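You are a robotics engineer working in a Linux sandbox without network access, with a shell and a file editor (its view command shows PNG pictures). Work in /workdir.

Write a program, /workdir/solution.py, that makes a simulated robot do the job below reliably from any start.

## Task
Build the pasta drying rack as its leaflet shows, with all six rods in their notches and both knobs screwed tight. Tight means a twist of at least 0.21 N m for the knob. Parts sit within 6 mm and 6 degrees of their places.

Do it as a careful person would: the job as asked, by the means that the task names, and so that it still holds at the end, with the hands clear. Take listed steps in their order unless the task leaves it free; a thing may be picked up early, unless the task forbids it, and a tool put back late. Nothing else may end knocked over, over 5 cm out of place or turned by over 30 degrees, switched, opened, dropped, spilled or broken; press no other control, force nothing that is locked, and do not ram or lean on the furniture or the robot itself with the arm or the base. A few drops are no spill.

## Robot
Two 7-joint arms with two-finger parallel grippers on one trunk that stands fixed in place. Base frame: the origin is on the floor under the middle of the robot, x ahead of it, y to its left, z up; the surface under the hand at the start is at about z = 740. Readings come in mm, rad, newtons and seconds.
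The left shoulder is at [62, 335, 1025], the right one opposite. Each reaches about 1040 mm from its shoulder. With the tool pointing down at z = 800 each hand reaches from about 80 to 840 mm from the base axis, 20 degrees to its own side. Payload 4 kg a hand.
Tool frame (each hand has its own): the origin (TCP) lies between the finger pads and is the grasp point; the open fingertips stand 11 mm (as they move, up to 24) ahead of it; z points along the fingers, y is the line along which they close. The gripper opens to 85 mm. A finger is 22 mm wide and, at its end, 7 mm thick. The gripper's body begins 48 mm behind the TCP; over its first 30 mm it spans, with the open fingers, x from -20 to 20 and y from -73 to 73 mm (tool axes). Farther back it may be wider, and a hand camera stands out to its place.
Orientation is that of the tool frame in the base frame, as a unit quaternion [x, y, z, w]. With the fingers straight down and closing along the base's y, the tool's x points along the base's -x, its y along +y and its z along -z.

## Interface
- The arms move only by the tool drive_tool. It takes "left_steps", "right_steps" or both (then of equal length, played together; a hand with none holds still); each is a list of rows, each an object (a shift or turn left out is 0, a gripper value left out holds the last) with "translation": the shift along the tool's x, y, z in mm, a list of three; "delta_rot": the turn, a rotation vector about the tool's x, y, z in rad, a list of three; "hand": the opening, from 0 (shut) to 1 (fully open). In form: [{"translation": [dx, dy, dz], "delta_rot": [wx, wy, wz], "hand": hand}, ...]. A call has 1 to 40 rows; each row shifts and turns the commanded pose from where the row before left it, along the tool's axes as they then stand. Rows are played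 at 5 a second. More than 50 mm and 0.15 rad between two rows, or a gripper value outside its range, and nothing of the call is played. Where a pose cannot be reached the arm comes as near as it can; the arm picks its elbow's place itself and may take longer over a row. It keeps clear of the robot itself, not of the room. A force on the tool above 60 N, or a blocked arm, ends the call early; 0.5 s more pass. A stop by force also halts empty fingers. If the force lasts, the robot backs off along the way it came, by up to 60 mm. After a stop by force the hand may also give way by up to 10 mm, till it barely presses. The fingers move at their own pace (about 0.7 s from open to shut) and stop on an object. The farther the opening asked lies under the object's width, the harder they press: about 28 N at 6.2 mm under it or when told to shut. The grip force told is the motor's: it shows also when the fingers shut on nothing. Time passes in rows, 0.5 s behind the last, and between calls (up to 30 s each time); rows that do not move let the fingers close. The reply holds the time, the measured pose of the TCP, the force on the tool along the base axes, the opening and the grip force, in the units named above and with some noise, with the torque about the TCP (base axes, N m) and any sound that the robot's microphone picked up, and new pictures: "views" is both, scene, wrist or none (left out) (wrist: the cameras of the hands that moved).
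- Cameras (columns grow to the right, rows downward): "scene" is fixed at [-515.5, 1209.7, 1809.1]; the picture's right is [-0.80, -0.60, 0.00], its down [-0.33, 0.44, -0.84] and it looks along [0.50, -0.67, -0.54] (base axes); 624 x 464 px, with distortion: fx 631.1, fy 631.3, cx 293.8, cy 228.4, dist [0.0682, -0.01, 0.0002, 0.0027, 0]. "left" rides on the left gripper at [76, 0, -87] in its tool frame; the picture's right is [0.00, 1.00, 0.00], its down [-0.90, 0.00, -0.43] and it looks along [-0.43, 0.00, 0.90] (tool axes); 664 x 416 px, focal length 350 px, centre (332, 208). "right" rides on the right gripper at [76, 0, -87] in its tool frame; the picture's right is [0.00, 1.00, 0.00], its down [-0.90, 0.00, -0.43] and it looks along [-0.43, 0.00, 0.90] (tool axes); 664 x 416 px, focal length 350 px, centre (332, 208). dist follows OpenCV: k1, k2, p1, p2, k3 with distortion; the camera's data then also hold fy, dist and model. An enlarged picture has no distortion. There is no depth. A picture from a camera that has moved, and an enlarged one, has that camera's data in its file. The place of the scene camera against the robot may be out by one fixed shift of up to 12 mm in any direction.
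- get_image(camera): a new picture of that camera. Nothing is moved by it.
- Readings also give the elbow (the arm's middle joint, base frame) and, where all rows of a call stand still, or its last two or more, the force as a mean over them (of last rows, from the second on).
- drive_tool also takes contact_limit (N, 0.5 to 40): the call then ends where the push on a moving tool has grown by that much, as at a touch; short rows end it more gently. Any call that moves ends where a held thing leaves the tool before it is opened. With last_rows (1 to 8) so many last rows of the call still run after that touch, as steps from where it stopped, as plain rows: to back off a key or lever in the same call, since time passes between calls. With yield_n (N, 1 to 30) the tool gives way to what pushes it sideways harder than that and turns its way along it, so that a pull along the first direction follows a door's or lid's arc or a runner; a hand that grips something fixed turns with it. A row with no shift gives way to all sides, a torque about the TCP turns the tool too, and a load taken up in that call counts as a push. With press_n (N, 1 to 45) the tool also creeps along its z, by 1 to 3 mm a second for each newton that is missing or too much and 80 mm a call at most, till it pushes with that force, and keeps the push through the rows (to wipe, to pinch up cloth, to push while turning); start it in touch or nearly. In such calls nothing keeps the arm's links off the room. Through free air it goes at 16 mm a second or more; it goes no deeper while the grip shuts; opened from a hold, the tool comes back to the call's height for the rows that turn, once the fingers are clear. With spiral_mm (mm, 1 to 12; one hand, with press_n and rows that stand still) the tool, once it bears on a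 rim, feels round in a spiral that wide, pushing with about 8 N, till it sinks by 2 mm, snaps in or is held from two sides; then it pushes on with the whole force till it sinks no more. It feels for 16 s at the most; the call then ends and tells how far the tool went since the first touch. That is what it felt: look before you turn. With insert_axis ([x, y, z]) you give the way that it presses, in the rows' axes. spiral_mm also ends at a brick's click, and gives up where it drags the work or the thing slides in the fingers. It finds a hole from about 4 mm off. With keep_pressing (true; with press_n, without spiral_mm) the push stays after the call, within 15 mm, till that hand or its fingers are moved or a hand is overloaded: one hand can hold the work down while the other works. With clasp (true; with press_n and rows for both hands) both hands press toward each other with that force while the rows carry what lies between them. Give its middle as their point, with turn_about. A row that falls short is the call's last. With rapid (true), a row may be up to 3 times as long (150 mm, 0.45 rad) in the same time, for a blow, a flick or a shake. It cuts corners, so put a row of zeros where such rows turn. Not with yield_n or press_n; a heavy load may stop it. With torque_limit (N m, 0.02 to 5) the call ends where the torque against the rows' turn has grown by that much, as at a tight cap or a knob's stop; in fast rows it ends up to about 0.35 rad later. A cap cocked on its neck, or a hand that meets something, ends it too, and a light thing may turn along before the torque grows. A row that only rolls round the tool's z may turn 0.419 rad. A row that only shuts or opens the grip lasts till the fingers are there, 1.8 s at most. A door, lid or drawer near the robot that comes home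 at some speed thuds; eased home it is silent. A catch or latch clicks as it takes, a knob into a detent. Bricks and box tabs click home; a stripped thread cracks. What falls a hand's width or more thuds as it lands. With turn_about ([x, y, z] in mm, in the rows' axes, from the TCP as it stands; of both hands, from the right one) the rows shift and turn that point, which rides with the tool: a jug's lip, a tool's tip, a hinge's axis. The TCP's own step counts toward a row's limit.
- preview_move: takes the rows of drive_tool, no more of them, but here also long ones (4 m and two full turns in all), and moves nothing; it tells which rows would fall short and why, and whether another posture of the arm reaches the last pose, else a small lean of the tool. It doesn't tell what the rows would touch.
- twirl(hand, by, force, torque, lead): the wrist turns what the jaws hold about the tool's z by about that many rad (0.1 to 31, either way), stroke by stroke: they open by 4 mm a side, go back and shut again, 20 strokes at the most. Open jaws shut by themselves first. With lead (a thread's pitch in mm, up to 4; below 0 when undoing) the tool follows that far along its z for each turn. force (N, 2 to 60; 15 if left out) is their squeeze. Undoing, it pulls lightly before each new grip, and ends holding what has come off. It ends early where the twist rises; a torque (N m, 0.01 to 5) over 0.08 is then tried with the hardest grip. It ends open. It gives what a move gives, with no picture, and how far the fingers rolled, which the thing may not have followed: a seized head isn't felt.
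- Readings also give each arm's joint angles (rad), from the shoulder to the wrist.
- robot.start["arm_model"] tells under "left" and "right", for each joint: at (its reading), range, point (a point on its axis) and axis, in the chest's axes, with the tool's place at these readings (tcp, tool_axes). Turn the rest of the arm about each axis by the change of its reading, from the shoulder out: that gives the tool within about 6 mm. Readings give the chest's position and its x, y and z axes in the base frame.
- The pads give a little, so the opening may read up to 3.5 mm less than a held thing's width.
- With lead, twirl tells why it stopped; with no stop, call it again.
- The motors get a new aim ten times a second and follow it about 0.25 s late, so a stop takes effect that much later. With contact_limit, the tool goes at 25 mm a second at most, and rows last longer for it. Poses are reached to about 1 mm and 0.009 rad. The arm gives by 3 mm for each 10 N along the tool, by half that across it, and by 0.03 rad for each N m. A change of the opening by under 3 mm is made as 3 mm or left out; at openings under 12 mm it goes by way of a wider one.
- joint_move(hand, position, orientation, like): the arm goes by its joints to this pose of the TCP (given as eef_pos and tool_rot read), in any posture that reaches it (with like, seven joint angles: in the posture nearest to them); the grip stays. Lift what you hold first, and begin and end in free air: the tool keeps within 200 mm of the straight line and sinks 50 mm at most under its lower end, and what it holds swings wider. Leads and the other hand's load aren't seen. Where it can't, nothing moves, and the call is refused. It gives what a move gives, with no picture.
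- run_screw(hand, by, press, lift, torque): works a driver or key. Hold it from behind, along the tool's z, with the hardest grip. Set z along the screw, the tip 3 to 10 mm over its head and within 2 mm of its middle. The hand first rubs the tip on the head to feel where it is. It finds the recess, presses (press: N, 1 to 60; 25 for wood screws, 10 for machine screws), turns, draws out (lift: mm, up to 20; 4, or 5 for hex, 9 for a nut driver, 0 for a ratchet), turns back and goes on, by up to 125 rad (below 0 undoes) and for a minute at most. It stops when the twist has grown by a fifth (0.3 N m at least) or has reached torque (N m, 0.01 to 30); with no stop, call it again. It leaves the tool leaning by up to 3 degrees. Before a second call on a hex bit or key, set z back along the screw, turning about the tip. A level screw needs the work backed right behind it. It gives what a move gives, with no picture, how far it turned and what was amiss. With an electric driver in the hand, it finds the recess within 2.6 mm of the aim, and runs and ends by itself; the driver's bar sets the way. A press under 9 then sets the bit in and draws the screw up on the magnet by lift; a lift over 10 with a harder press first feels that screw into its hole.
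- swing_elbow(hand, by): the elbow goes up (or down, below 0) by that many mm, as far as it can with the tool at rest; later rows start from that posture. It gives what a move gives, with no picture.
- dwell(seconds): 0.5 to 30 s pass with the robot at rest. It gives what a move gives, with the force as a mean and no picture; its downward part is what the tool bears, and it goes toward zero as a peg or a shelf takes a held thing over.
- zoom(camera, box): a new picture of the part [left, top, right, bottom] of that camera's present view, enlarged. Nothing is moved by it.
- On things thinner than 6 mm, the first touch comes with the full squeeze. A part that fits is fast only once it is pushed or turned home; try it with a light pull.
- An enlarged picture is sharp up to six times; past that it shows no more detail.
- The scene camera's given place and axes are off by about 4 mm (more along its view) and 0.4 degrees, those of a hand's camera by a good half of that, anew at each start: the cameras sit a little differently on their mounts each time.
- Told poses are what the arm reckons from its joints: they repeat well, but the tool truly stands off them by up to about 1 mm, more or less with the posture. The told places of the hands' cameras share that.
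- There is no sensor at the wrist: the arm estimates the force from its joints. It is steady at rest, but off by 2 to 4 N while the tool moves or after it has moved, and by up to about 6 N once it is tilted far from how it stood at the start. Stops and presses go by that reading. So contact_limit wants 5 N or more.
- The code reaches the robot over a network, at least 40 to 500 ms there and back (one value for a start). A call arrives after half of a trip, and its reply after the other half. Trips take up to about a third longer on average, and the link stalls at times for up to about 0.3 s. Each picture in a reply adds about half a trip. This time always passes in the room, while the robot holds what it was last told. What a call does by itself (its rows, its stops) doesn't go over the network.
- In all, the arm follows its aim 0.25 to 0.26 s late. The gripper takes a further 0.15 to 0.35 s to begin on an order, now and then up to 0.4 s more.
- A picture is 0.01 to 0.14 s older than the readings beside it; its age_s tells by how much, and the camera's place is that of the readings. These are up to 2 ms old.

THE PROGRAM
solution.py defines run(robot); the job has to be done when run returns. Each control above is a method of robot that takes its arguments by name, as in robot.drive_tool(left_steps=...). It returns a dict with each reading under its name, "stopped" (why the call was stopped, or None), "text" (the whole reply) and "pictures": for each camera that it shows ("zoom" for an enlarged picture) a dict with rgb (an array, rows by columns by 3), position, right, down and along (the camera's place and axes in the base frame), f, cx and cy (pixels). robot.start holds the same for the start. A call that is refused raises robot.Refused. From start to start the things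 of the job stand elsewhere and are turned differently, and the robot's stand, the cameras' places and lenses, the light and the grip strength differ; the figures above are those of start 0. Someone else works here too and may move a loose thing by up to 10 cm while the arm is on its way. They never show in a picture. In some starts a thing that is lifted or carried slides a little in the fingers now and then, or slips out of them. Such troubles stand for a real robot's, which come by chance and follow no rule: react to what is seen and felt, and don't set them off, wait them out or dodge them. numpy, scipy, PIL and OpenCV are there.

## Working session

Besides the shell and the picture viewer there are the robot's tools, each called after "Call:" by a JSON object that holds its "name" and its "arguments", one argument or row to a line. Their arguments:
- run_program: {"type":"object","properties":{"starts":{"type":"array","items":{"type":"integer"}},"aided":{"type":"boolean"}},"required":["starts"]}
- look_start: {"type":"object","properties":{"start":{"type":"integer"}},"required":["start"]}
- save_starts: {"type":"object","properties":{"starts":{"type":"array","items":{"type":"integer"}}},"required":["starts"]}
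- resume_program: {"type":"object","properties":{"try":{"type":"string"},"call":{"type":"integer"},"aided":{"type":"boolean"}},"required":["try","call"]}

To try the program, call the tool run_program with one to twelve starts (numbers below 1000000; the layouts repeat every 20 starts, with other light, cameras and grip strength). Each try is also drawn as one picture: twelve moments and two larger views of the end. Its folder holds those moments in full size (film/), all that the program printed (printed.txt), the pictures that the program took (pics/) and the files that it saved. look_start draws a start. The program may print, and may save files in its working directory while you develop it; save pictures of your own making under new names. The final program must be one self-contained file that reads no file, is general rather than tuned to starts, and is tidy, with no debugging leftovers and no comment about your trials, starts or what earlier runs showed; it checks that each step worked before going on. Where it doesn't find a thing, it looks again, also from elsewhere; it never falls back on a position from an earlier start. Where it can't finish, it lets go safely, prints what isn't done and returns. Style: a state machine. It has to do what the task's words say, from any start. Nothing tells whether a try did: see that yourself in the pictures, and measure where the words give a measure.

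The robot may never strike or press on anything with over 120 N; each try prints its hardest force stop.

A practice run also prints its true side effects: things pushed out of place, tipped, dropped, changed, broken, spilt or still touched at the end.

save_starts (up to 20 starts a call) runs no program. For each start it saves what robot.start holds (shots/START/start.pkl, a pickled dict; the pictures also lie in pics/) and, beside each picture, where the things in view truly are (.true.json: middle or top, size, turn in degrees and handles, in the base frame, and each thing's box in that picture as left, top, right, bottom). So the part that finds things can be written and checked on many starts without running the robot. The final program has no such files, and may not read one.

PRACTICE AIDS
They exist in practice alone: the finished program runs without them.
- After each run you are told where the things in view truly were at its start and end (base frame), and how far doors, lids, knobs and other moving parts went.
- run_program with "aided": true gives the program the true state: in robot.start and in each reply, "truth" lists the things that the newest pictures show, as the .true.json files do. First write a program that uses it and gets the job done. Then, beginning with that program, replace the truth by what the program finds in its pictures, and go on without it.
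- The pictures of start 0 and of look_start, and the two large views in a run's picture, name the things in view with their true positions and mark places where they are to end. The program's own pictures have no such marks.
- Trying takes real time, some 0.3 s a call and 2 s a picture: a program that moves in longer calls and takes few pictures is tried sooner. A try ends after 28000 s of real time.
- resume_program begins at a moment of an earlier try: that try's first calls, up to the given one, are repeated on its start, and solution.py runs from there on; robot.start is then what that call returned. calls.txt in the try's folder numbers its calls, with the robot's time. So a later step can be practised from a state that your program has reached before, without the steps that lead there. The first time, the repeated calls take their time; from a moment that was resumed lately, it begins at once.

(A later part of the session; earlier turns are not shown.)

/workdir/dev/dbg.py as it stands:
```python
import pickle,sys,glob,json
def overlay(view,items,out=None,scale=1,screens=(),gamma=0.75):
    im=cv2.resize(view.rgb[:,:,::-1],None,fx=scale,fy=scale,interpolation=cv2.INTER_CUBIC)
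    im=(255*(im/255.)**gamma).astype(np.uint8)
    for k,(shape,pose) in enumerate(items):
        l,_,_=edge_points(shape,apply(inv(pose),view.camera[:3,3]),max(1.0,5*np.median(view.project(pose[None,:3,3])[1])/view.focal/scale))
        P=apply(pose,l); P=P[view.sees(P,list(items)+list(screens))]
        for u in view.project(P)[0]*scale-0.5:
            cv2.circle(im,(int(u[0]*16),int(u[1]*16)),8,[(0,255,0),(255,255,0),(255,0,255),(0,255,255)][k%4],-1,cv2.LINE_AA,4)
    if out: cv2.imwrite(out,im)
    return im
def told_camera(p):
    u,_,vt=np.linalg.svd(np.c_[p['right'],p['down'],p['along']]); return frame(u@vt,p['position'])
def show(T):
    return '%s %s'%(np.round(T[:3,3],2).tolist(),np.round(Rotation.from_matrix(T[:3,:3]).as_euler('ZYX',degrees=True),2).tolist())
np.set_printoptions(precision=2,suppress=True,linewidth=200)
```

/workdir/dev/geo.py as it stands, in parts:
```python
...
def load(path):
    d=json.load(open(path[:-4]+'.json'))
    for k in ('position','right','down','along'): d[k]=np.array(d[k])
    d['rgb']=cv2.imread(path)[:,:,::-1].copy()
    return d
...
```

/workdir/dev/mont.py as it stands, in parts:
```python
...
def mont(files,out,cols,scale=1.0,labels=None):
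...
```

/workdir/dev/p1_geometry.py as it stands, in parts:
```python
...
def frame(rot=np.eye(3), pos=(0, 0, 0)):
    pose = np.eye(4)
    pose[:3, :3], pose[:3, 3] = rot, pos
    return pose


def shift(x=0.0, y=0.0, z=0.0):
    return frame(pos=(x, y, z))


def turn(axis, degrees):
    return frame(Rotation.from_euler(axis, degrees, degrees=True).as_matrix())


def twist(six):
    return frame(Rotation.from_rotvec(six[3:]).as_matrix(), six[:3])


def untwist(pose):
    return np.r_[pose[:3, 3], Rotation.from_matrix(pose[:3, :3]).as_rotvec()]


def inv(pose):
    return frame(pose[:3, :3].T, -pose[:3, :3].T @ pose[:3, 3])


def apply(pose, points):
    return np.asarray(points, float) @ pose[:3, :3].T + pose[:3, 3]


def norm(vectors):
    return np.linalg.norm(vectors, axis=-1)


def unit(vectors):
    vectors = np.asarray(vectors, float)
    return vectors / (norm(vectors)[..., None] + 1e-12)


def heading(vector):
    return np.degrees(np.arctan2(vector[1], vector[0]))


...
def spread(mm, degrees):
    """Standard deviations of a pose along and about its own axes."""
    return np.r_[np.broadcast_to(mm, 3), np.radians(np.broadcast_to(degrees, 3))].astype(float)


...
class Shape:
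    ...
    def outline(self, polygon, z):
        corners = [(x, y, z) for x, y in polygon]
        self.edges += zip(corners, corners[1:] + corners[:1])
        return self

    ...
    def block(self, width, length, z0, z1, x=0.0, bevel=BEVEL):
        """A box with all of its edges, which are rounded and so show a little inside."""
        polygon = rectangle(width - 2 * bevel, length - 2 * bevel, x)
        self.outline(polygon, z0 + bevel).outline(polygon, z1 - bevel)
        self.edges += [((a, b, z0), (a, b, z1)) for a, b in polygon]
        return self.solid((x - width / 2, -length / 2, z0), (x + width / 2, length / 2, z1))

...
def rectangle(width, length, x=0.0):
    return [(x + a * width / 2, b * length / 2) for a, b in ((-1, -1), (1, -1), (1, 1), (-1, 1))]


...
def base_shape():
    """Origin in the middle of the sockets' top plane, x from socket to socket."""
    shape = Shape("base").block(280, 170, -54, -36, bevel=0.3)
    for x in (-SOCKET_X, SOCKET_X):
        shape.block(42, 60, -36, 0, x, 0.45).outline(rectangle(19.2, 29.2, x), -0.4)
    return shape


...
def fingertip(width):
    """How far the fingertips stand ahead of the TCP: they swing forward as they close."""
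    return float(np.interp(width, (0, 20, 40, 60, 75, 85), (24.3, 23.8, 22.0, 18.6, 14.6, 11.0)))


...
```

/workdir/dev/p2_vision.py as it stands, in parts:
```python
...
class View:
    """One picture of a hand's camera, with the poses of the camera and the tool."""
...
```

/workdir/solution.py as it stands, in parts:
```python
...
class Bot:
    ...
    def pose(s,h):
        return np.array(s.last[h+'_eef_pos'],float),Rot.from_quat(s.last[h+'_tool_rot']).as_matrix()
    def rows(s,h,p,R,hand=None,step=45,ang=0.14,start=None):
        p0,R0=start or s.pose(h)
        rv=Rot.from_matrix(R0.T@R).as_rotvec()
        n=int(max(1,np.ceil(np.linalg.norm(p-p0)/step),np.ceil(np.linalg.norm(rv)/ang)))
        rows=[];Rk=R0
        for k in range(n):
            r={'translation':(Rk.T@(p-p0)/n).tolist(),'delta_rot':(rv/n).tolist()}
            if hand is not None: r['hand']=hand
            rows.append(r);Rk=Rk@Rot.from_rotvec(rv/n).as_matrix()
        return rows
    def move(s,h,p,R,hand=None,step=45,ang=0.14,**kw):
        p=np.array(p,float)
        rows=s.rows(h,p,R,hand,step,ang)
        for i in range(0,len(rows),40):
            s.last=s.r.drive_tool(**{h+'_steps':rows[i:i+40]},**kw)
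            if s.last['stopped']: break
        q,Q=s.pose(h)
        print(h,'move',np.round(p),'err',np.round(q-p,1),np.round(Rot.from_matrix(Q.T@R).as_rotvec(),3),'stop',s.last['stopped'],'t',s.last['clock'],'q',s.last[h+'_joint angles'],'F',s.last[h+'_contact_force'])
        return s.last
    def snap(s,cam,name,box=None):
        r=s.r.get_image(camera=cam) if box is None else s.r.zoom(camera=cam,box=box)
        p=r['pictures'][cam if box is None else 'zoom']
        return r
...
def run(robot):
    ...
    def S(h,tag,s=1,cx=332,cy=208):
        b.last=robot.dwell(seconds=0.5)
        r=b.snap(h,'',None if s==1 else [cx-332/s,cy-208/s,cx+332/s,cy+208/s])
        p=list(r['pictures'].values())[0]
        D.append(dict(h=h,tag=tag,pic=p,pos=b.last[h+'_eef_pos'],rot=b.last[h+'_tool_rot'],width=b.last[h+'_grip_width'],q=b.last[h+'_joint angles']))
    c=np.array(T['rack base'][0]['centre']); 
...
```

```bash
cd /workdir; python3 - <<'E'
s=open('dev/p1_geometry.py').read()
s=s.replace('''        shape.block(42, 60, -36, 0, x, 0.45).outline(rectangle(19.2, 29.2, x), -0.4)''','''        shape.block(42, 60, -35.3, 0, x, 0.45).outline(rectangle(19.2, 29.2, x), -0.3)''')
s+='''

def distance(shape, pose, points):
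    """Signed distances of the points from the shape."""
    local = apply(inv(pose), points)
    gaps = [np.abs(local - np.add(lo, hi) / 2) - np.subtract(hi, lo) / 2 for lo, hi in shape.boxes]
    radial = norm(local[..., :2])
    gaps += [np.stack([radial - radius, radial - radius - 1e3, np.abs(local[..., 2] - (z0 + z1) / 2) - (z1 - z0) / 2], -1)
             for radius, z0, z1 in shape.drums]
    gaps = np.array(gaps)
    return (norm(np.maximum(gaps, 0)) + np.minimum(gaps.max(-1), 0)).min(0)
'''
open('dev/p1_geometry.py','w').write(s)
import pickle,numpy as np
from scipy.spatial.transform import Rotation as R
np.set_printoptions(precision=2,suppress=True,linewidth=200)
for i in range(20):
    s=pickle.load(open(f'shots/{i}/start.pkl','rb'))
    print(i,s['left_joint angles'],s['right_joint angles'])
for h in ('left','right'):
    m=s['arm_model'][h]; P=np.array(m['point']);A=np.array(m['axis']);tcp=np.array(m['tcp']);ax=np.array(m['tool_axes'])
    for j in range(6,-1,-1):
        Rj=R.from_rotvec(-A[j]*m['at'][j]).as_matrix()
        P[j+1:]=(P[j+1:]-P[j])@Rj.T+P[j];A[j+1:]=A[j+1:]@Rj.T;tcp=Rj@(tcp-P[j])+P[j];ax=ax@Rj.T
    print(h,P.T,A.T,tcp,ax,sep='\n')
E
```

```text
0 [0.286, 0.658, -0.527, 0.951, 0.312, 1.597, 2.433] [0.869, 0.389, 1.422, 1.593, -0.387, 1.492, -2.567]
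1 [0.087, 0.545, -0.52, 1.307, 0.265, 1.358, 2.541] [-0.529, 0.38, -0.923, 1.546, 0.307, 1.367, 2.719]
2 [0.429, 0.635, -0.237, 0.88, 0.14, 1.639, 2.531] [0.445, 0.497, 0.977, 1.546, -0.421, 1.321, -2.56]
3 [0.136, 0.379, -0.546, 1.447, 0.197, 1.372, 2.452] [-0.398, 0.539, -0.988, 1.541, 0.459, 1.311, 2.498]
4 [0.307, 0.403, -0.382, 1.386, 0.15, 1.382, 2.452] [-0.496, 0.251, -0.723, 1.484, 0.166, 1.468, 2.913]
5 [0.143, 0.59, -0.55, 1.197, 0.298, 1.431, 2.484] [-0.641, 0.527, -1.306, 1.417, 0.506, 1.573, 2.515]
6 [-0.162, 0.335, -0.848, 1.412, 0.25, 1.504, 2.466] [-0.483, 0.314, -0.77, 1.581, 0.222, 1.337, 2.827]
7 [0.323, 0.483, -0.422, 1.456, 0.202, 1.244, 2.374] [0.522, 0.443, 0.967, 1.564, -0.37, 1.33, -2.653]
8 [-0.021, 0.286, -0.59, 1.522, 0.159, 1.382, 2.56] [-0.546, 0.379, -1.257, 1.566, 0.361, 1.461, 2.412]
9 [0.309, 0.405, -0.382, 1.368, 0.15, 1.398, 2.452] [0.499, 0.407, 0.949, 1.543, -0.335, 1.363, -2.662]
10 [0.157, 0.305, -0.436, 1.407, 0.127, 1.457, 2.552] [-0.288, 0.276, -0.857, 1.564, 0.209, 1.398, 2.555]
11 [0.082, 0.555, -0.51, 1.363, 0.272, 1.292, 2.539] [0.545, 0.609, 0.92, 1.379, -0.482, 1.386, -2.766]
12 [0.164, 0.606, -0.51, 1.26, 0.29, 1.347, 2.48] [0.265, 0.565, 0.927, 1.365, -0.449, 1.426, -2.494]
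13 [0.473, 0.712, -0.304, 0.798, 0.197, 1.655, 2.45] [0.541, 0.478, 0.927, 1.478, -0.384, 1.375, -2.735]
14 [0.136, 0.56, -0.501, 1.244, 0.264, 1.401, 2.524] [0.506, 0.478, 1.073, 1.532, -0.422, 1.386, -2.539]
15 [-0.094, 0.522, -0.707, 1.36, 0.335, 1.381, 2.532] [0.621, 0.538, 1.087, 1.552, -0.485, 1.346, -2.625]
16 [0.155, 0.593, -0.52, 1.234, 0.286, 1.384, 2.491] [-0.513, 0.428, -1.012, 1.459, 0.361, 1.456, 2.642]
17 [0.763, 0.365, -0.065, 1.391, 0.024, 1.386, 2.314] [0.478, 0.347, 0.97, 1.527, -0.288, 1.417, -2.632]
18 [0.447, 0.487, -0.283, 1.388, 0.138, 1.285, 2.403] [1.03, 0.325, 1.393, 1.581, -0.319, 1.501, -2.766]
19 [-0.035, 0.379, -0.761, 1.417, 0.258, 1.447, 2.421] [-0.403, 0.358, -0.719, 1.635, 0.246, 1.243, 2.779]
left
[[  60.     59.99   60.02   59.98   59.92   59.96   59.95]
 [ 330.    335.4   341.76  335.39  328.94  328.77  328.67]
 [-128.4     0.    210.44  420.72  629.16  735.11  902.51]]
[[ 0. -0. -0.  0. -0. -0. -0.]
 [ 0.  1. -0.  1.  0.  1. -0.]
 [-1.  0.  1. -0.  1. -0.  1.]]
[  59.94  328.63 1044.61]
[[-1.  0. -0.]
 [-0. -1. -0.]
 [-0. -0.  1.]]
right
[[  60.     59.99   60.01   60.02   59.98   59.97   60.02]
 [-330.   -335.33 -341.79 -335.42 -329.05 -328.83 -328.66]
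 [-128.4     0.    210.36  420.74  629.15  735.08  902.48]]
[[ 0.  0.  0. -0.  0. -0.  0.]
 [ 0.  1. -0.  1.  0.  1. -0.]
 [ 1.  0. -1. -0. -1. -0. -1.]]
[  60.1  -328.69 1044.58]
[[-1. -0. -0.]
 [ 0. -1.  0.]
 [-0.  0.  1.]]
```

```bash
cd /workdir; cat > dev/p3_arm.py <<'E'


# ----------------------------------------------------------------------------
# Arms: postures, clearances and moves
# ----------------------------------------------------------------------------

class Trouble(Exception):
    """A step did not go as planned."""


def about(axis, angles):
    """Rotation matrices about one axis for an array of angles."""
    return Rotation.from_rotvec(np.multiply.outer(angles, axis)).as_matrix()


class Kinematics:
    """A seven-joint arm, taken as shoulder, elbow and wrist."""

    SWIVELS = np.radians(np.arange(-70, 71, 10))

    def __init__(self, model, chest):
        points, axes = apply(chest, model["point"]), np.array(model["axis"]) @ chest[:3, :3].T
        tool = chest @ frame(np.array(model["tool_axes"]).T, model["tcp"])
        for j in reversed(range(7)):
            back = shift(*points[j]) @ twist(np.r_[0, 0, 0, -axes[j] * model["at"][j]]) @ shift(*-points[j])
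            points[j + 1:], axes[j + 1:] = apply(back, points[j + 1:]), axes[j + 1:] @ back[:3, :3].T
            tool = back @ tool
        self.points, self.axes, self.home = points, unit(axes), tool
        self.signs = np.sign(axes[:, 1] + axes[:, 2])
        self.low, self.high = np.array(model["range"]).T
        self.shoulder = np.r_[points[0, :2], points[1, 2]]
        self.upper, self.fore, self.wrist = np.diff([points[1, 2], points[3, 2], points[5, 2], tool[2, 3]])

    def forward(self, joints):
        """The elbow, the wrist and the tool's pose at these joint angles."""
        pose, places = np.eye(4), []
        for point, rot in zip(self.points, Rotation.from_rotvec(self.axes * joints[:, None]).as_matrix()):
            places.append(apply(pose, point))
            pose = pose @ frame(rot, point - rot @ point)
        return places[3], places[5], pose @ self.home

    def solve(self, tool):
        """For each swivel of the elbow: joint angles, the elbow's place, and a strain (infinite if out of reach)."""
        count = len(self.SWIVELS)
        line = tool[:3, 3] - self.wrist * tool[:3, 2] - self.shoulder
        span, line = norm(line), unit(line)
        if not 265 < span < self.upper + self.fore - 14:
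            return np.zeros((count, 7)), np.zeros((count, 3)), np.full(count, np.inf)
        lean = np.arccos((self.upper ** 2 + span ** 2 - self.fore ** 2) / (2 * self.upper * span))
        out = about(line, self.SWIVELS) @ unit(UP - line * line[2])
        upper = np.cos(lean) * line + np.sin(lean) * out
        fore = unit(span * line - self.upper * upper)
        hinge = unit(np.cross(upper, fore))
        first = np.stack([np.cross(hinge, upper), hinge, upper], -1)
        second = np.stack([np.cross(hinge, fore), hinge, fore], -1)
        last = second.transpose(0, 2, 1) @ tool[:3, :3] @ self.home[:3, :3].T
        bend = np.arccos((upper * fore).sum(1))
        joints = np.c_[self.euler(first), bend, self.euler(last)] * self.signs
        room = np.minimum(joints - self.low, self.high - joints)
        strain = (np.maximum(0.55 - room, 0) ** 2).sum(1) * 8 + 0.8 * self.SWIVELS ** 2
        strain += 8 * np.maximum(0.5 - joints[:, 5], 0) ** 2 + 8 * np.maximum(0.3 - joints[:, 1], 0) ** 2
        strain += 0.1 * joints[:, 4] ** 2
        return joints, self.shoulder + self.upper * upper, np.where(room.min(1) > 0.1, strain, np.inf)

    @staticmethod
    def euler(rot):
        return np.c_[np.arctan2(rot[:, 1, 2], rot[:, 0, 2]), np.arccos(np.clip(rot[:, 2, 2], -1, 1)),
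                     np.arctan2(rot[:, 2, 1], -rot[:, 2, 0])]


def lattice(xs, ys, zs, radius):
    return [(x, y, z, radius) for x in xs for y in ys for z in zs]


def hand_balls(width):
    """The gripper at this opening as balls (x, y, z, radius) in the tool's frame."""
    half, tip = width / 2, fingertip(width)
    knuckle = np.interp(width, (0, 85), (44, 60))
    balls = lattice((-7.5, 0, 7.5), (-half - 3.5, half + 3.5), tip - np.array([3.5, 10, 17, 24]), 3.5)
    balls += lattice((-6, 6), (-half - 8, half + 8), (tip - 32, tip - 42), 7)
    balls += lattice((-6, 6), (-(half + knuckle + 8) / 2, (half + knuckle + 8) / 2), (tip - 54,), 12)
    balls += lattice((-5, 5), (-knuckle, -24, 0, 24, knuckle), (-63, -78), 15)
    balls += lattice((0,), (0,), (-108, -135), 40) + lattice((0,), (0,), (-170, -210, -250), 44)
    balls += [(81, 0, -97, 21), (52, 0, -110, 12)] + lattice((68,), (-28, 0, 28), (-165,), 22)
    return np.array(balls)


def part_balls(shape):
    """A part as a row of balls along its longest side, in its own frame."""
    extent = np.abs(np.array(shape.edges)).max((0, 1))
    long = np.argmax(extent)
    radius = np.delete(extent, long).max()
    steps = np.linspace(-1, 1, 15) * (extent[long] - 0.7 * radius)
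    return np.c_[np.multiply.outer(steps, np.eye(3)[long]), np.full(15, radius)]


def placed(pose, balls):
    return np.c_[apply(pose, balls[:, :3]), balls[:, 3]]


def link_balls(shoulder, elbow, wrist):
    steps = np.linspace(0, 1, 7)[1:, None]
    centres = np.vstack([shoulder + steps * (elbow - shoulder), elbow + steps * (wrist - elbow)])
    return np.c_[centres, np.repeat([62.0, 54.0], 6)]


def clearance(balls, obstacles, floor):
    """The least gap between the balls and the obstacles (shape, pose) or the level floor."""
    least = (balls[:, 2] - balls[:, 3]).min() - floor
    for shape, pose in obstacles:
        least = min(least, (distance(shape, pose, balls[:, :3]) - balls[:, 3]).min())
    return least


class Hand:
    """One arm with its gripper and camera."""

    def __init__(self, robot, side):
        self.robot, self.side = robot, side
        start = robot.start
        chest = frame(np.array(start["chest axes"]).T, start["chest position"])
        self.arm = Kinematics(start["arm_model"][side], chest)
        self.read(start)
        picture = start["pictures"][side]
        axes = Rotation.from_matrix(np.c_[picture["right"], picture["down"], picture["along"]]).as_matrix()
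        self.mount = inv(self.tool) @ frame(axes, picture["position"])
        self.focal, self.size = picture["f"], np.array(picture["rgb"].shape[1::-1])

    def read(self, reply):
        side = self.side
        self.tool = frame(Rotation.from_quat(reply[side + "_tool_rot"]).as_matrix(), reply[side + "_eef_pos"])
        self.joints = np.array(reply[side + "_joint angles"])
        self.width, self.squeeze = reply[side + "_grip_width"], reply[side + "_finger_force"]
        self.force = np.array(reply.get(side + "_mean force", reply[side + "_contact_force"]))
        self.stopped, self.text = reply["stopped"], reply["text"]
        self.still = False

    def play(self, rows, **options):
        for first in range(0, len(rows), 40):
            self.read(self.robot.drive_tool(**{self.side + "_steps": rows[first:first + 40]}, **options))
            if self.stopped:
                break

    def drive(self, goal, pace=30.0, opening=None, **options):
        """Move the tool along a straight line, at pace mm a row."""
        six = untwist(inv(self.tool) @ goal)
        count = int(max(1, np.ceil(norm(six[:3]) / pace), np.ceil(norm(six[3:]) / 0.1)))
        rows = [{"translation": (about(-six[3:], k / count) @ six[:3] / count).tolist(),
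                 "delta_rot": (six[3:] / count).tolist()} for k in range(count)]
        if opening is not None:
            rows[0]["hand"] = float(np.clip(opening / 85, 0, 1))
        self.play(rows, **options)

    def nudge(self, offset, pace=30.0, **options):
        """Shift the tool by an offset of the base frame."""
        self.drive(shift(*offset) @ self.tool, pace, **options)

    def rest(self):
        if not self.still:
            self.read(self.robot.dwell(seconds=0.5))
            self.still = True

    def settle(self, goal, points, tolerance=0.35, tries=5):
        """Work off the arm's dead band until these points of the tool stand right above their places."""
        for attempt in range(tries):
            self.rest()
            error = apply(self.tool, points) - apply(goal, points)
            if norm(error[:, :2]).max() < tolerance * (1 + 0.15 * attempt) and np.abs(error[:, 2]).max() < 1.5:
                break
            self.drive(self.tool @ twist(untwist(inv(self.tool) @ goal) * (0.7 if attempt else 1.0)))
        self.rest()

    def grip(self, width):
        self.play([{"hand": float(np.clip(width / 85, 0, 1))}])

    def jump(self, goal, joints):
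        """Go to the pose by the joints."""
        self.read(self.robot.joint_move(hand=self.side, position=goal[:3, 3].tolist(), like=joints.tolist(),
                                        orientation=Rotation.from_matrix(goal[:3, :3]).as_quat().tolist()))

    def look(self, points=None, margin=12.0):
        """A picture, enlarged to frame the given points as far as they are in sight."""
        self.rest()
        camera = self.tool @ self.mount
        if points is not None:
            local = apply(inv(camera), points)
            local = local[local[:, 2] > 30]
            pixels = np.clip(self.size / 2 + self.focal * local[:, :2] / local[:, 2:], 0, self.size)
            border = margin * self.focal / local[:, 2:]
            if len(local):
                lo, hi = (pixels - border).min(0), (pixels + border).max(0)
                size = self.size * np.clip(((np.minimum(hi, self.size) - np.maximum(lo, 0)) / self.size).max(), 0.25, 1)
                corner = np.clip((lo + hi - size) / 2, 0, self.size - size)
                if size[0] < 0.9 * self.size[0]:
                    reply = self.robot.zoom(camera=self.side, box=np.rint(np.r_[corner, corner + size]).astype(int).tolist())
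                    return View(reply["pictures"]["zoom"], camera, self.tool, self.width)
        return View(self.robot.get_image(camera=self.side)["pictures"][self.side], camera, self.tool, self.width)

    def viewpoint(self, target, reach, yaw, lean=0.0, row=0.45):
        """The tool's pose that shows the target at this height in the picture, looking down with a lean."""
        ray = unit([0, (row - 0.5) * self.size[1], self.focal])
        own = self.mount[:3, :3] @ ray
        rot = turn("z", yaw) @ turn("y", 180 - lean - np.degrees(np.arctan2(own[0], own[2])))
        return shift(*target) @ rot @ shift(*-(self.mount[:3, 3] + reach * own))


def calibrate(hand, views, shape, pose, deviation):
    """Correct the camera's mount from views of one thing from several sides; gives the thing's pose."""
    first_mount, first_pose = hand.mount, pose
    prior = np.r_[spread(2.5, 0.3), deviation] ** -2.0
    for stage in range(4):
        normal = np.diag(prior)
        right = -prior * np.r_[untwist(inv(first_mount) @ hand.mount), untwist(inv(first_pose) @ pose)]
        for view in views:
            view.camera = view.tool @ hand.mount
            fit = Fit([view], shape, pose, spread(3.0, 1.0) if stage < 2 else spread(1.0, 0.4))
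            if fit.support < 0.5:
                continue
            to_own = inv(pose) @ view.camera
            rot, lever = to_own[:3, :3], np.cross(np.eye(3), to_own[:3, 3])
            jacobian = np.c_[-np.block([[rot, lever @ rot], [np.zeros((3, 3)), rot]]), np.eye(6)]
            weight = np.linalg.inv(np.linalg.inv(fit.information + 1e-6 * np.eye(6)) + np.diag(spread(0.3, 0.1) ** 2))
            normal += jacobian.T @ weight @ jacobian
            right += jacobian.T @ weight @ untwist(inv(pose) @ fit.pose)
        step = np.linalg.solve(normal, right)
        hand.mount, pose = hand.mount @ twist(step[:6]), pose @ twist(step[6:])
    return pose
E
cat > dev/devhooks.py <<'E'


import pickle as _pk, time as _tm
_log=open('log.txt','w',buffering=1); _n=[0]; _t0=_tm.time()
def log(*a):
    print(*a,file=_log)
def show(T):
    return '%s %s'%(np.round(T[:3,3],1).tolist(),np.round(Rotation.from_matrix(T[:3,:3]).as_euler('ZYX',degrees=True),1).tolist())
def sh6(six): return '['+' '.join('%.2f'%x for x in six*[1,1,1,57.3,57.3,57.3])+']'
np.set_printoptions(precision=2,suppress=True,linewidth=200)
_look=Hand.look
def _look2(self,*a,**k):
    v=_look(self,*a,**k); _n[0]+=1; v.n=_n[0]
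    _pk.dump(dict(png=cv2.imencode('.png',v.rgb)[1],f=v.focal,c=v.centre,camera=v.camera,tool=v.tool,width=v.width,side=self.side),open('v%03d.pkl'%v.n,'wb'))
    return v
Hand.look=_look2
_fit=Fit.__init__
def _fit2(self,views,shape,guess,deviation,screens=(),*a,**k):
    _fit(self,views,shape,guess,deviation,screens,*a,**k)
    if VERBOSE[0]:
        log('   fit',shape.name,[getattr(v,'n',0) for v in views],show(self.pose),'d',sh6(untwist(inv(guess)@self.pose)),'sup %.2f len %d'%(self.support,self.length))
        _pk.dump(([getattr(v,'n',0) for v in views],shape.name,guess,deviation,self.pose,[(s.name,p) for s,p in screens],self.support),_fits); _fits.flush()
Fit.__init__=_fit2
VERBOSE=[True]; _fits=open('fits.pkl','wb')
_cal=calibrate
def calibrate(hand,*a):
    VERBOSE[0]=False; m=hand.mount; p=_cal(hand,*a); VERBOSE[0]=True
    log('calibrated',hand.side,sh6(untwist(inv(m)@hand.mount)),show(p)); return p
_read=Hand.read
def _read2(self,reply):
    _read(self,reply); self.reply=reply
    if self.stopped: log('   STOP',self.side,reply['clock'],self.stopped)
    extra=[l for l in reply['text'].split('\n') if not l.startswith(('left_','right_','clock','chest','left joints','right joints'))]
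    if extra: log('   >>',self.side,reply['clock'],' | '.join(extra)[:400])
Hand.read=_read2
E
cat >> dev/dbg.py <<'E'
def loadview(run,n):
    d=pickle.load(open(f'{run}/v{n:03d}.pkl','rb'))
    v=View(dict(rgb=cv2.imdecode(d['png'],1),f=d['f'],cx=d['c'][0],cy=d['c'][1]),d['camera'],d['tool'],d['width']); v.n=n
    return v
def loadfits(run):
    out=[]
    with open(run+'/fits.pkl','rb') as f:
        while True:
            try: out.append(pickle.load(f))
            except EOFError: return out
SH={s.name:s for s in list(globals().values()) if isinstance(s,Shape)}
E
cat > dev/ov.py <<'E'
# usage: ov.py run cols scale n1 n2 ...  -> dev/m1.png with the fits drawn
import glob
for f in sorted(glob.glob('dev/p[1-4]_*.py'))+['dev/dbg.py']: exec(open(f).read())
sys.path.insert(0,'dev'); from mont import mont
run=sys.argv[1]; run=run if '/' in run else glob.glob('runs/'+run+'*')[0]
F=loadfits(run); ims=[]; ns=[int(a) for a in sys.argv[4:]]
for n in ns:
    v=loadview(run,n); items=[(SH[f[1]],f[4]) for f in F if n in f[0] and f[1] in SH][-4:]
    ims.append(overlay(v,items,scale=float(sys.argv[3])))
mont(ims,'dev/m1.png',int(sys.argv[2]),1,ns)
E
cat > dev/exp1.py <<'E'


DOWN=turn('y',180)
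def best(hand,poses):
    S=[hand.arm.solve(p) for p in poses]; c=np.max([s[2] for s in S],0); k=np.argmin(c)
    return c[k],S[0][0][k]
def go(hand,pose,more=()):
    c,q=best(hand,[pose,*more]); t=hand.reply['clock']
    hand.jump(pose,q); log('jump',show(pose),'c %.2f'%c,'dq',hand.joints-q,'err',sh6(untwist(inv(pose)@hand.tool)),'dt %.1f'%(hand.reply['clock']-t))
def corners(shape,pose): return apply(pose,np.array(shape.edges)[:,0])
def truth(robot,name): return [t for t in robot.start['truth'] if t['name']==name]
def run(robot):
    L=Hand(robot,'left')
    t=truth(robot,'rack base')[0]; base=shift(t['centre'][0],t['centre'][1],794)@turn('z',t['yaw'])
    views=[]
    for yaw,lean,d in [(0,10,300),(90,20,240),(180,10,300),(250,20,240),(90,-15,280)]:
        go(L,L.viewpoint(base[:3,3]-[0,0,15],d,yaw,lean)); views.append(L.look())
    base=calibrate(L,views,BASE,base,spread([5,5,1],[.15,.15,3]))
    for k,t in enumerate(truth(robot,'post')):
        post=shift(*t['centre'])@turn('z',t['yaw'])@turn('x',90)
        go(L,L.viewpoint(post[:3,3],270,90,15))
        post=Fit([L.look(corners(POST,post))],POST,post,spread(2,1)).pose
        seat=base@shift(115*(1-2*k),0,-36+112)
        opts=[]
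        for tilt in (35,45,55):
          for sym in (0,180):
            # tool y along post x; tool z = -y cos - z sin
            a=np.radians(tilt); z=np.array([0,-np.cos(a),-np.sin(a)]); x=np.array([0,np.sin(a),-np.cos(a)])
            G=frame(np.c_[x,np.cross(z,x),z],[0,0,-10])@shift(0,0,-15)
            goal=seat@turn('z',sym)@G
            c=best(L,[post@G@shift(0,0,-80),post@G])[0]+best(L,[shift(0,0,90)@goal,goal])[0]
            log('opt',tilt,sym,c); opts.append((c+abs(tilt-45)/30,G,seat@turn('z',sym)))
        _,G,seat=min(opts,key=lambda o:o[0])
        pre=post@G@shift(0,0,-80)
        go(L,shift(0,0,60)@pre); L.drive(pre,opening=40)
        post=Fit([L.look()],POST,post,spread(1,.5)).pose
        L.drive(post@G@shift(0,0,-20)); L.drive(post@G,8,contact_limit=8); L.rest()
        held=inv(L.tool)@post
        L.grip(0); L.rest(); log('grip',L.width,L.squeeze,L.force,'held',show(held))
        L.nudge([0,0,130]); v=L.look()
        held=inv(L.tool)@Fit([v],POST,L.tool@held,spread([1,2,2],[2,1,1])).pose; log('held',show(held))
        go(L,shift(0,0,130)@seat@inv(held),[seat@inv(held)])
        L.drive(shift(0,0,36+25)@seat@inv(held))
        for it in range(2):
            L.rest(); foot=apply(L.tool@held,[[0,0,-112],[0,0,-40]]); v=L.look(np.vstack([foot,apply(seat,[[20,30,-76],[-20,-30,-76],[0,0,-112]])]),20)
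            held=inv(L.tool)@Fit([v],POST,L.tool@held,spread([.5,1,1],[1,.3,.3])).pose; log('held',show(held))
            b=Fit([v],BASE,base,spread([1,1,.4],[.1,.1,.3]),[(POST,L.tool@held)]).pose
            seat=b@inv(base)@seat; base=b
            goal=shift(0,0,36+4)@seat@inv(held)
            L.drive(goal); L.settle(goal,apply(held,[[0,0,-112]])); log('settled',sh6(untwist(inv(shift(0,0,40)@seat)@L.tool@held)))
        for dz in (8,10,10,10,6,4):
            L.nudge([0,0,-dz],3,contact_limit=10); L.rest(); log('down',sh6(untwist(inv(seat)@L.tool@held)),L.force,L.width)
            if L.force[2]>6: break
        v=L.look(); Fit([v],POST,L.tool@held,spread([1,2,2],[2,1,1]))
        L.grip(40); L.drive(L.tool@shift(0,0,-70)); L.grip(85); L.nudge([0,0,120])
        go(L,L.viewpoint(seat[:3,3]+[0,0,60],200,heading(base[:3,0])+90 if best(L,[L.viewpoint(seat[:3,3]+[0,0,60],200,heading(base[:3,0])+90,25)])[0]<5 else heading(base[:3,0])-90,25))
        v=L.look(corners(POST,seat)); b=Fit([v],BASE,base,spread([1,1,.4],[.1,.1,.5]),[(POST,seat)]).pose
        f=Fit([v],POST,b@inv(base)@seat,spread(1.5,1),[(BASE,b)]); base=b
        log('post in base',show(inv(base)@f.pose))
        L.nudge([0,0,60])
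E
cat > dev/build.sh <<'E'
#!/bin/bash
# build.sh [exp file]: dev build with hooks; no argument: dev build of the job; "final": clean build
cd /workdir
if [ "$1" = final ]; then cat dev/p[0-9]_*.py > solution.py
elif [ -n "$1" ]; then cat dev/p[0-4]_*.py dev/devhooks.py $1 > solution.py
else cat dev/p[0-9]_*.py dev/devhooks.py dev/jobhooks.py > solution.py; fi
python3 -m py_compile solution.py
E
chmod +x dev/build.sh; dev/build.sh dev/exp1.py
```

```text
(no output)
```

Call:
{"name": "run_program", "arguments": {
  "starts": [7],
  "aided": true
}}

```text
start 7: the program crashed; ended at 142 s after 78 calls; force stops 0; side effects: rack post1 is still touched; picture: runs/008_start7/film.png
truly, at the start (base frame, mm): rack base middle [432.0, 129.0, 767.0], turned -94.0 degrees; post middle [437.0, 346.0, 764.0], turned 89.0 degrees; notched arm middle [442.0, 476.0, 761.0], turned -91.0 degrees; keeper strip middle [487.0, -195.0, 763.0], turned 178.0 degrees; post middle [438.0, 408.0, 764.0], turned 89.0 degrees; notched arm middle [383.0, 559.0, 761.0], turned 111.0 degrees; keeper strip middle [532.0, -197.0, 763.0], turned 178.0 degrees; rod middle [258.0, -189.0, 764.0], turned -92.0 degrees; rod middle [295.0, -190.0, 764.0], turned -92.0 degrees; rod middle [332.0, -191.0, 764.0], turned -92.0 degrees; rod middle [369.0, -192.0, 764.0], turned -92.0 degrees; rod middle [406.0, -193.0, 764.0], turned -92.0 degrees; rod middle [443.0, -194.0, 764.0], turned -92.0 degrees; knob middle [287.0, 303.0, 755.0], turned -180.0 degrees; knob middle [250.0, 452.0, 760.0], turned -17.0 degrees; pasta rack leaflet middle [719.0, 215.0, 873.0], turned -82.0 degrees
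truly, at the end (base frame, mm): rack base middle [432.0, 129.0, 767.0], turned -94.0 degrees; post middle [423.0, 14.0, 870.0], turned 86.0 degrees; notched arm middle [442.0, 476.0, 761.0], turned -91.0 degrees; keeper strip middle [487.0, -195.0, 763.0], turned 178.0 degrees; post middle [438.0, 409.0, 894.0], turned 89.0 degrees; notched arm middle [383.0, 559.0, 761.0], turned 111.0 degrees; keeper strip middle [532.0, -197.0, 763.0], turned 178.0 degrees; rod middle [258.0, -189.0, 764.0], turned -92.0 degrees; rod middle [295.0, -190.0, 764.0], turned -92.0 degrees; rod middle [332.0, -191.0, 764.0], turned -92.0 degrees; rod middle [369.0, -192.0, 764.0], turned -92.0 degrees; rod middle [406.0, -193.0, 764.0], turned -92.0 degrees; rod middle [443.0, -194.0, 764.0], turned -92.0 degrees; knob middle [287.0, 303.0, 755.0], turned -180.0 degrees; knob middle [250.0, 452.0, 760.0], turned -17.0 degrees; post board middle [412.0, 447.0, 753.0], turned -91.0 degrees
Traceback (most recent call last):
  File "solution.py", line 691, in run
    go(L,shift(0,0,130)@seat@inv(held),[seat@inv(held)])
    ~~^^^^^^^^^^^^^^^^^^^^^^^^^^^^^^^^^^^^^^^^^^^^^^^^^^
  File "solution.py", line 658, in go
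    hand.jump(pose,q); log('jump',show(pose),'c %.2f'%c,'dq',hand.joints-q,'err',sh6(untwist(inv(pose)@hand.tool)),'dt %.1f'%(hand.reply['clock']-t))
    ~~~~~~~~~^^^^^^^^
  File "solution.py", line 565, in jump
    self.read(self.robot.joint_move(hand=self.side, position=goal[:3, 3].tolist(), like=joints.tolist(),
              ~~~~~~~~~~~~~~~~~~~~~^^^^^^^^^^^^^^^^^^^^^^^^^^^^^^^^^^^^^^^^^^^^^^^^^^^^^^^^^^^^^^^^^^^^^
Refused: it found no way there; nothing moved
```

```bash
cd /workdir; cat $(ls -d runs/* | tail -1)/log.txt
```

```text
jump [435.5, 129.3, 973.9] [180.0, -12.0, 180.0] c 0.10 dq [-0.    0.02 -0.01 -0.01  0.02 -0.01 -0.01] err [0.38 0.56 0.17 -0.01 -0.36 0.11] dt 1.5
jump [431.7, 119.1, 915.2] [-90.0, -2.0, -180.0] c 0.00 dq [-0.04 -0.   -0.05  0.    0.02 -0.   -0.02] err [-0.27 0.03 0.15 -0.00 0.15 0.16] dt 4.8
jump [428.5, 128.7, 973.9] [-0.0, -12.0, 180.0] c 0.04 dq [-0.06 -0.03 -0.07  0.01  0.04  0.   -0.03] err [0.19 -0.14 -0.38 0.00 -0.02 -0.00] dt 5.4
jump [435.6, 138.2, 915.2] [70.0, -2.0, 180.0] c 0.00 dq [ 0.01 -0.    0.02  0.   -0.   -0.    0.01] err [0.21 0.22 -0.24 -0.21 0.14 0.04] dt 4.5
jump [431.7, 209.4, 934.8] [-90.0, -37.0, -180.0] c 0.06 dq [-0.  0. -0. -0.  0.  0. -0.] err [0.20 -0.71 -0.32 -0.05 0.07 -0.10] dt 12.3
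calibrated left [-0.30 0.34 -3.33 -0.24 0.03 -0.09] [432.4, 128.6, 792.9] [-94.2, -0.1, 0.2]
jump [436.5, 340.6, 925.9] [-90.0, -7.2, -180.0] c 0.00 dq [ 0.    0.    0.01 -0.   -0.    0.    0.01] err [0.37 -0.29 0.18 -0.02 0.10 0.24] dt 3.3
   fit post [6] [436.9, 345.8, 762.6] [88.8, -0.2, 90.1] d [-0.20 -1.41 -0.13 0.08 -0.16 0.19] sup 0.92 len 727
opt 35 0 inf
opt 35 180 2.145594424334794
opt 45 0 inf
opt 45 180 3.1233311970168756
opt 55 0 inf
opt 55 180 inf
jump [481.5, 344.6, 900.3] [179.0, -35.1, 179.8] c 1.39 dq [ 0.02 -0.01  0.03  0.02 -0.01  0.01  0.02] err [0.41 -0.14 -0.15 0.01 0.09 0.22] dt 13.7
   fit post [7] [436.7, 346.2, 762.8] [88.8, -0.2, 90.2] d [0.38 0.25 -0.16 0.10 -0.03 -0.04] sup 0.93 len 404
grip 17.9 24.9 [ 3.38 -1.02  1.85] held [-7.6, -1.4, 9.5] [89.9, -0.2, -124.9]
   fit post [8] [436.3, 347.1, 893.4] [88.8, 0.2, 91.1] d [1.32 0.35 0.00 0.79 -0.33 -0.30] sup 0.96 len 176
held [-7.4, -0.0, 9.2] [90.3, -0.3, -124.1]
jump [411.9, 14.9, 998.1] [176.6, 56.1, -179.6] c 1.21 dq [-0.01 -0.   -0.01  0.    0.01 -0.01 -0.  ] err [0.04 0.33 0.19 0.30 0.10 -0.07] dt 14.2
   fit post [9] [423.9, 14.3, 930.1] [86.0, 0.0, -1.1] d [0.02 -0.53 0.00 -0.69 0.09 -0.00] sup 0.98 len 167
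held [-7.7, -0.0, 9.7] [90.3, -0.3, -124.8]
   fit base [9] [431.3, 128.9, 792.6] [-94.2, -0.1, 0.2] d [-0.20 -1.13 -0.26 -0.06 0.00 0.04] sup 0.96 len 166
settled [0.01 -0.16 -0.34 0.03 0.10 0.27]
   fit post [10] [423.1, 14.4, 908.5] [86.1, 0.3, -0.4] d [0.05 -0.22 0.00 -0.28 0.04 -0.00] sup 0.98 len 167
held [-7.8, 0.0, 9.8] [90.2, -0.4, -125.1]
   fit base [10] [431.5, 129.0, 792.6] [-94.1, -0.1, 0.2] d [-0.10 0.12 0.01 0.00 -0.01 0.08] sup 0.95 len 175
settled [-0.14 -0.29 0.16 0.01 0.03 -0.28]
down [0.23 0.25 32.13 0.16 0.14 -0.33] [-3.21  1.79 -1.68] 17.9
down [0.30 0.28 22.37 0.02 -0.02 -0.13] [-1.7   0.84 -0.97] 17.9
down [0.32 0.30 12.47 0.02 -0.02 -0.13] [-2.39  2.35 -0.95] 17.9
down [0.16 0.12 2.76 0.02 -0.02 -0.13] [-2.95  1.12 -0.59] 17.9
down [-0.24 -0.00 0.59 -0.09 0.08 -0.18] [-3.98  1.52  7.32] 17.9
   fit post [11] [423.1, 14.5, 869.5] [85.7, 0.5, -0.4] d [0.25 -0.02 -0.00 -0.11 0.30 -0.06] sup 0.65 len 183
jump [419.2, 15.1, 1024.0] [175.9, 2.8, 180.0] c 0.00 dq [-0.02  0.   -0.03  0.    0.01 -0.   -0.01] err [-0.35 0.48 0.12 0.02 0.05 0.02] dt 5.3
   fit base [12] [431.6, 128.2, 792.6] [-94.2, -0.2, 0.1] d [0.80 0.14 -0.01 -0.04 -0.04 -0.07] sup 0.92 len 405
   fit post [12] [423.3, 13.5, 868.8] [85.6, 0.1, 0.3] d [-0.17 -0.25 -0.13 0.39 -0.03 -0.20] sup 0.83 len 275
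post in base [115.2, 0.2, 75.9] [179.8, -0.0, 0.4]
jump [437.5, 402.6, 925.9] [-90.0, -7.2, -180.0] c 0.00 dq [-0.01 -0.   -0.01  0.    0.   -0.    0.01] err [-0.11 0.01 0.02 0.07 0.02 0.17] dt 3.3
   fit post [13] [438.7, 407.7, 762.6] [88.9, 0.0, 90.1] d [-0.24 -1.37 0.71 0.08 -0.06 -0.00] sup 0.91 len 728
opt 35 0 inf
opt 35 180 inf
opt 45 0 inf
opt 45 180 inf
opt 55 0 inf
opt 55 180 inf
jump [483.3, 406.9, 900.4] [178.9, -35.1, -180.0] c 1.03 dq [ 0.02 -0.01  0.03  0.02 -0.01  0.    0.02] err [-0.08 0.47 0.29 -0.21 -0.16 0.20] dt 14.1
   fit post [14] [438.1, 408.1, 762.7] [88.9, 0.0, 90.1] d [0.38 0.09 -0.58 0.07 -0.05 -0.03] sup 0.92 len 404
grip 17.9 24.6 [ 1.86 -1.55 -0.73] held [-8.7, -0.9, 10.6] [89.8, -0.1, -125.1]
   fit post [15] [438.1, 408.9, 893.1] [88.8, 0.3, 91.4] d [1.04 1.09 0.00 1.30 -0.08 -0.23] sup 0.93 len 176
held [-8.1, 0.1, 9.7] [90.0, -0.3, -123.8]
```

```bash
cd /workdir; cat > dev/t5.py <<'E'
import glob
for f in sorted(glob.glob('dev/p[1-3]_*.py'))+['dev/dbg.py']: exec(open(f).read())
s=pickle.load(open('shots/0/start.pkl','rb')); chest=frame(np.array(s['chest axes']).T,s['chest position'])
K={h:Kinematics(s['arm_model'][h],chest) for h in ('left','right')}
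def cost(h,poses): return np.max([K[h].solve(p)[2] for p in poses],0).min()
def G(tilt,flip,c=-10):
    a=np.radians(tilt); z=np.array([0,-np.cos(a),-np.sin(a)]); x=np.array([0,np.sin(a),-np.cos(a)])*flip
    return frame(np.c_[x,np.cross(z,x),z],[0,0,c])@shift(0,0,-15)
if __name__=='__main__':
  tilts=range(10,70,5)
  print('pick  ',list(tilts))
  for x,y in ((425,250),(446,355),(446,430),(496,305),(496,417),(546,305),(546,367)):
    post=shift(x,y,764)@turn('z',90)@turn('x',90)
    for flip in (1,-1): print(x,y,flip,' '.join('%4.1f'%cost('left',[post@G(t,flip),shift(0,0,50)@post@G(t,flip)]) for t in tilts))
  print('place: max feasible (cost<2.5) tilt ranges per socket')
  for i in range(20):
    T=[t for t in json.load(open(f'shots/{i}/pics/000_scene.true.json'))['things'] if t['name']=='rack base'][0]
    base=shift(*T['centre'][:2],794)@turn('z',T['yaw']); o=[]
    for sx in (-115,115):
        seat=base@shift(sx,0,76)
        r=[min(cost('left',[seat@turn('z',sy)@G(t,1),shift(0,0,50)@seat@turn('z',sy)@G(t,1)]) for sy in (0,180)) for t in tilts]
        o.append('%s '%seat[:2,3].round()+''.join('#' if c<1 else '+' if c<2.5 else '.' if c<9 else ' ' for c in r))
    print(i,T['yaw'],'\t'+'|\t'.join(o)+'|')
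E
python3 dev/t5.py
```

```text
pick   [10, 15, 20, 25, 30, 35, 40, 45, 50, 55, 60, 65]
425 250 1  0.1  0.2  0.2  0.3  0.3  0.4  0.5  0.7  1.1  1.6  2.6  inf
425 250 -1  0.0  0.0  0.0  0.0  0.0  0.0  0.0  0.1  0.5  1.0  1.6  inf
446 355 1  0.3  0.3  0.4  0.4  0.5  0.6  0.8  1.2  1.8  2.5  inf  inf
446 355 -1  0.0  0.0  0.0  0.0  0.0  0.0  0.0  0.3  0.7  1.3  inf  inf
446 430 1  0.1  0.2  0.2  0.3  0.3  0.4  0.5  0.9  1.4  2.1  inf  inf
446 430 -1  0.0  0.0  0.0  0.0  0.0  0.0  0.1  0.3  0.8  1.4  inf  inf
496 305 1  0.3  0.4  0.5  0.5  0.7  1.0  1.5  2.3  inf  inf  inf  inf
496 305 -1  0.0  0.0  0.0  0.0  0.0  0.1  0.4  1.0  inf  inf  inf  inf
496 417 1  0.3  0.3  0.3  0.4  0.5  0.7  1.2  1.9  inf  inf  inf  inf
496 417 -1  0.0  0.0  0.0  0.0  0.0  0.1  0.4  1.0  inf  inf  inf  inf
546 305 1  0.5  0.5  0.6  0.8  1.2  1.9  2.9  inf  inf  inf  inf  inf
546 305 -1  0.0  0.0  0.0  0.0  0.1  0.5  1.3  inf  inf  inf  inf  inf
546 367 1  0.4  0.5  0.6  0.7  1.1  1.8  2.8  inf  inf  inf  inf  inf
546 367 -1  0.0  0.0  0.0  0.0  0.1  0.5  1.3  inf  inf  inf  inf  inf
place: max feasible (cost<2.5) tilt ranges per socket
0 -166.0 	[515.  67.] ############|	[291.  11.]        +####|
1 -88.0 	[413. 237.]       +#####|	[421.   7.] ############|
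2 -105.0 	[426. 260.]        +####|	[366.  38.]        +####|
3 -84.0 	[424. 257.]       +#####|	[448.  29.] ############|
4 163.0 	[496.  99.] ############|	[276. 167.] ############|
5 -163.0 	[555. 159.] ############|	[335.  91.]      +######|
6 29.0 	[355. 108.]       +#####|	[557. 220.] ############|
7 -94.0 	[440. 244.]        +####|	[424.  14.] +++++++#####|
8 26.0 	[291. 108.]     ++######|	[497. 208.] ############|
9 -166.0 	[511. 109.] ############|	[287.  53.]      +######|
10 -93.0 	[442. 282.]        +####|	[430.  52.]     ++++####|
11 -13.0 	[280. 225.] ############|	[504. 173.] ############|
12 -97.0 	[427. 201.]        +####|	[399. -27.] #++#########|
13 -110.0 	[443. 194.]         +###|	[365. -22.]       +++###|
14 -178.0 	[493. 102.] ############|	[263.  94.]  +++########|
15 -16.0 	[284. 203.] ############|	[506. 139.] ############|
16 -150.0 	[505. 192.] #+++########|	[305.  78.]       +#####|
17 -92.0 	[415. 151.]       ++####|	[407. -79.] ############|
18 0.0 	[363. 165.] ############|	[593. 165.] ############|
19 174.0 	[511. 168.] ############|	[283. 192.] ############|
```

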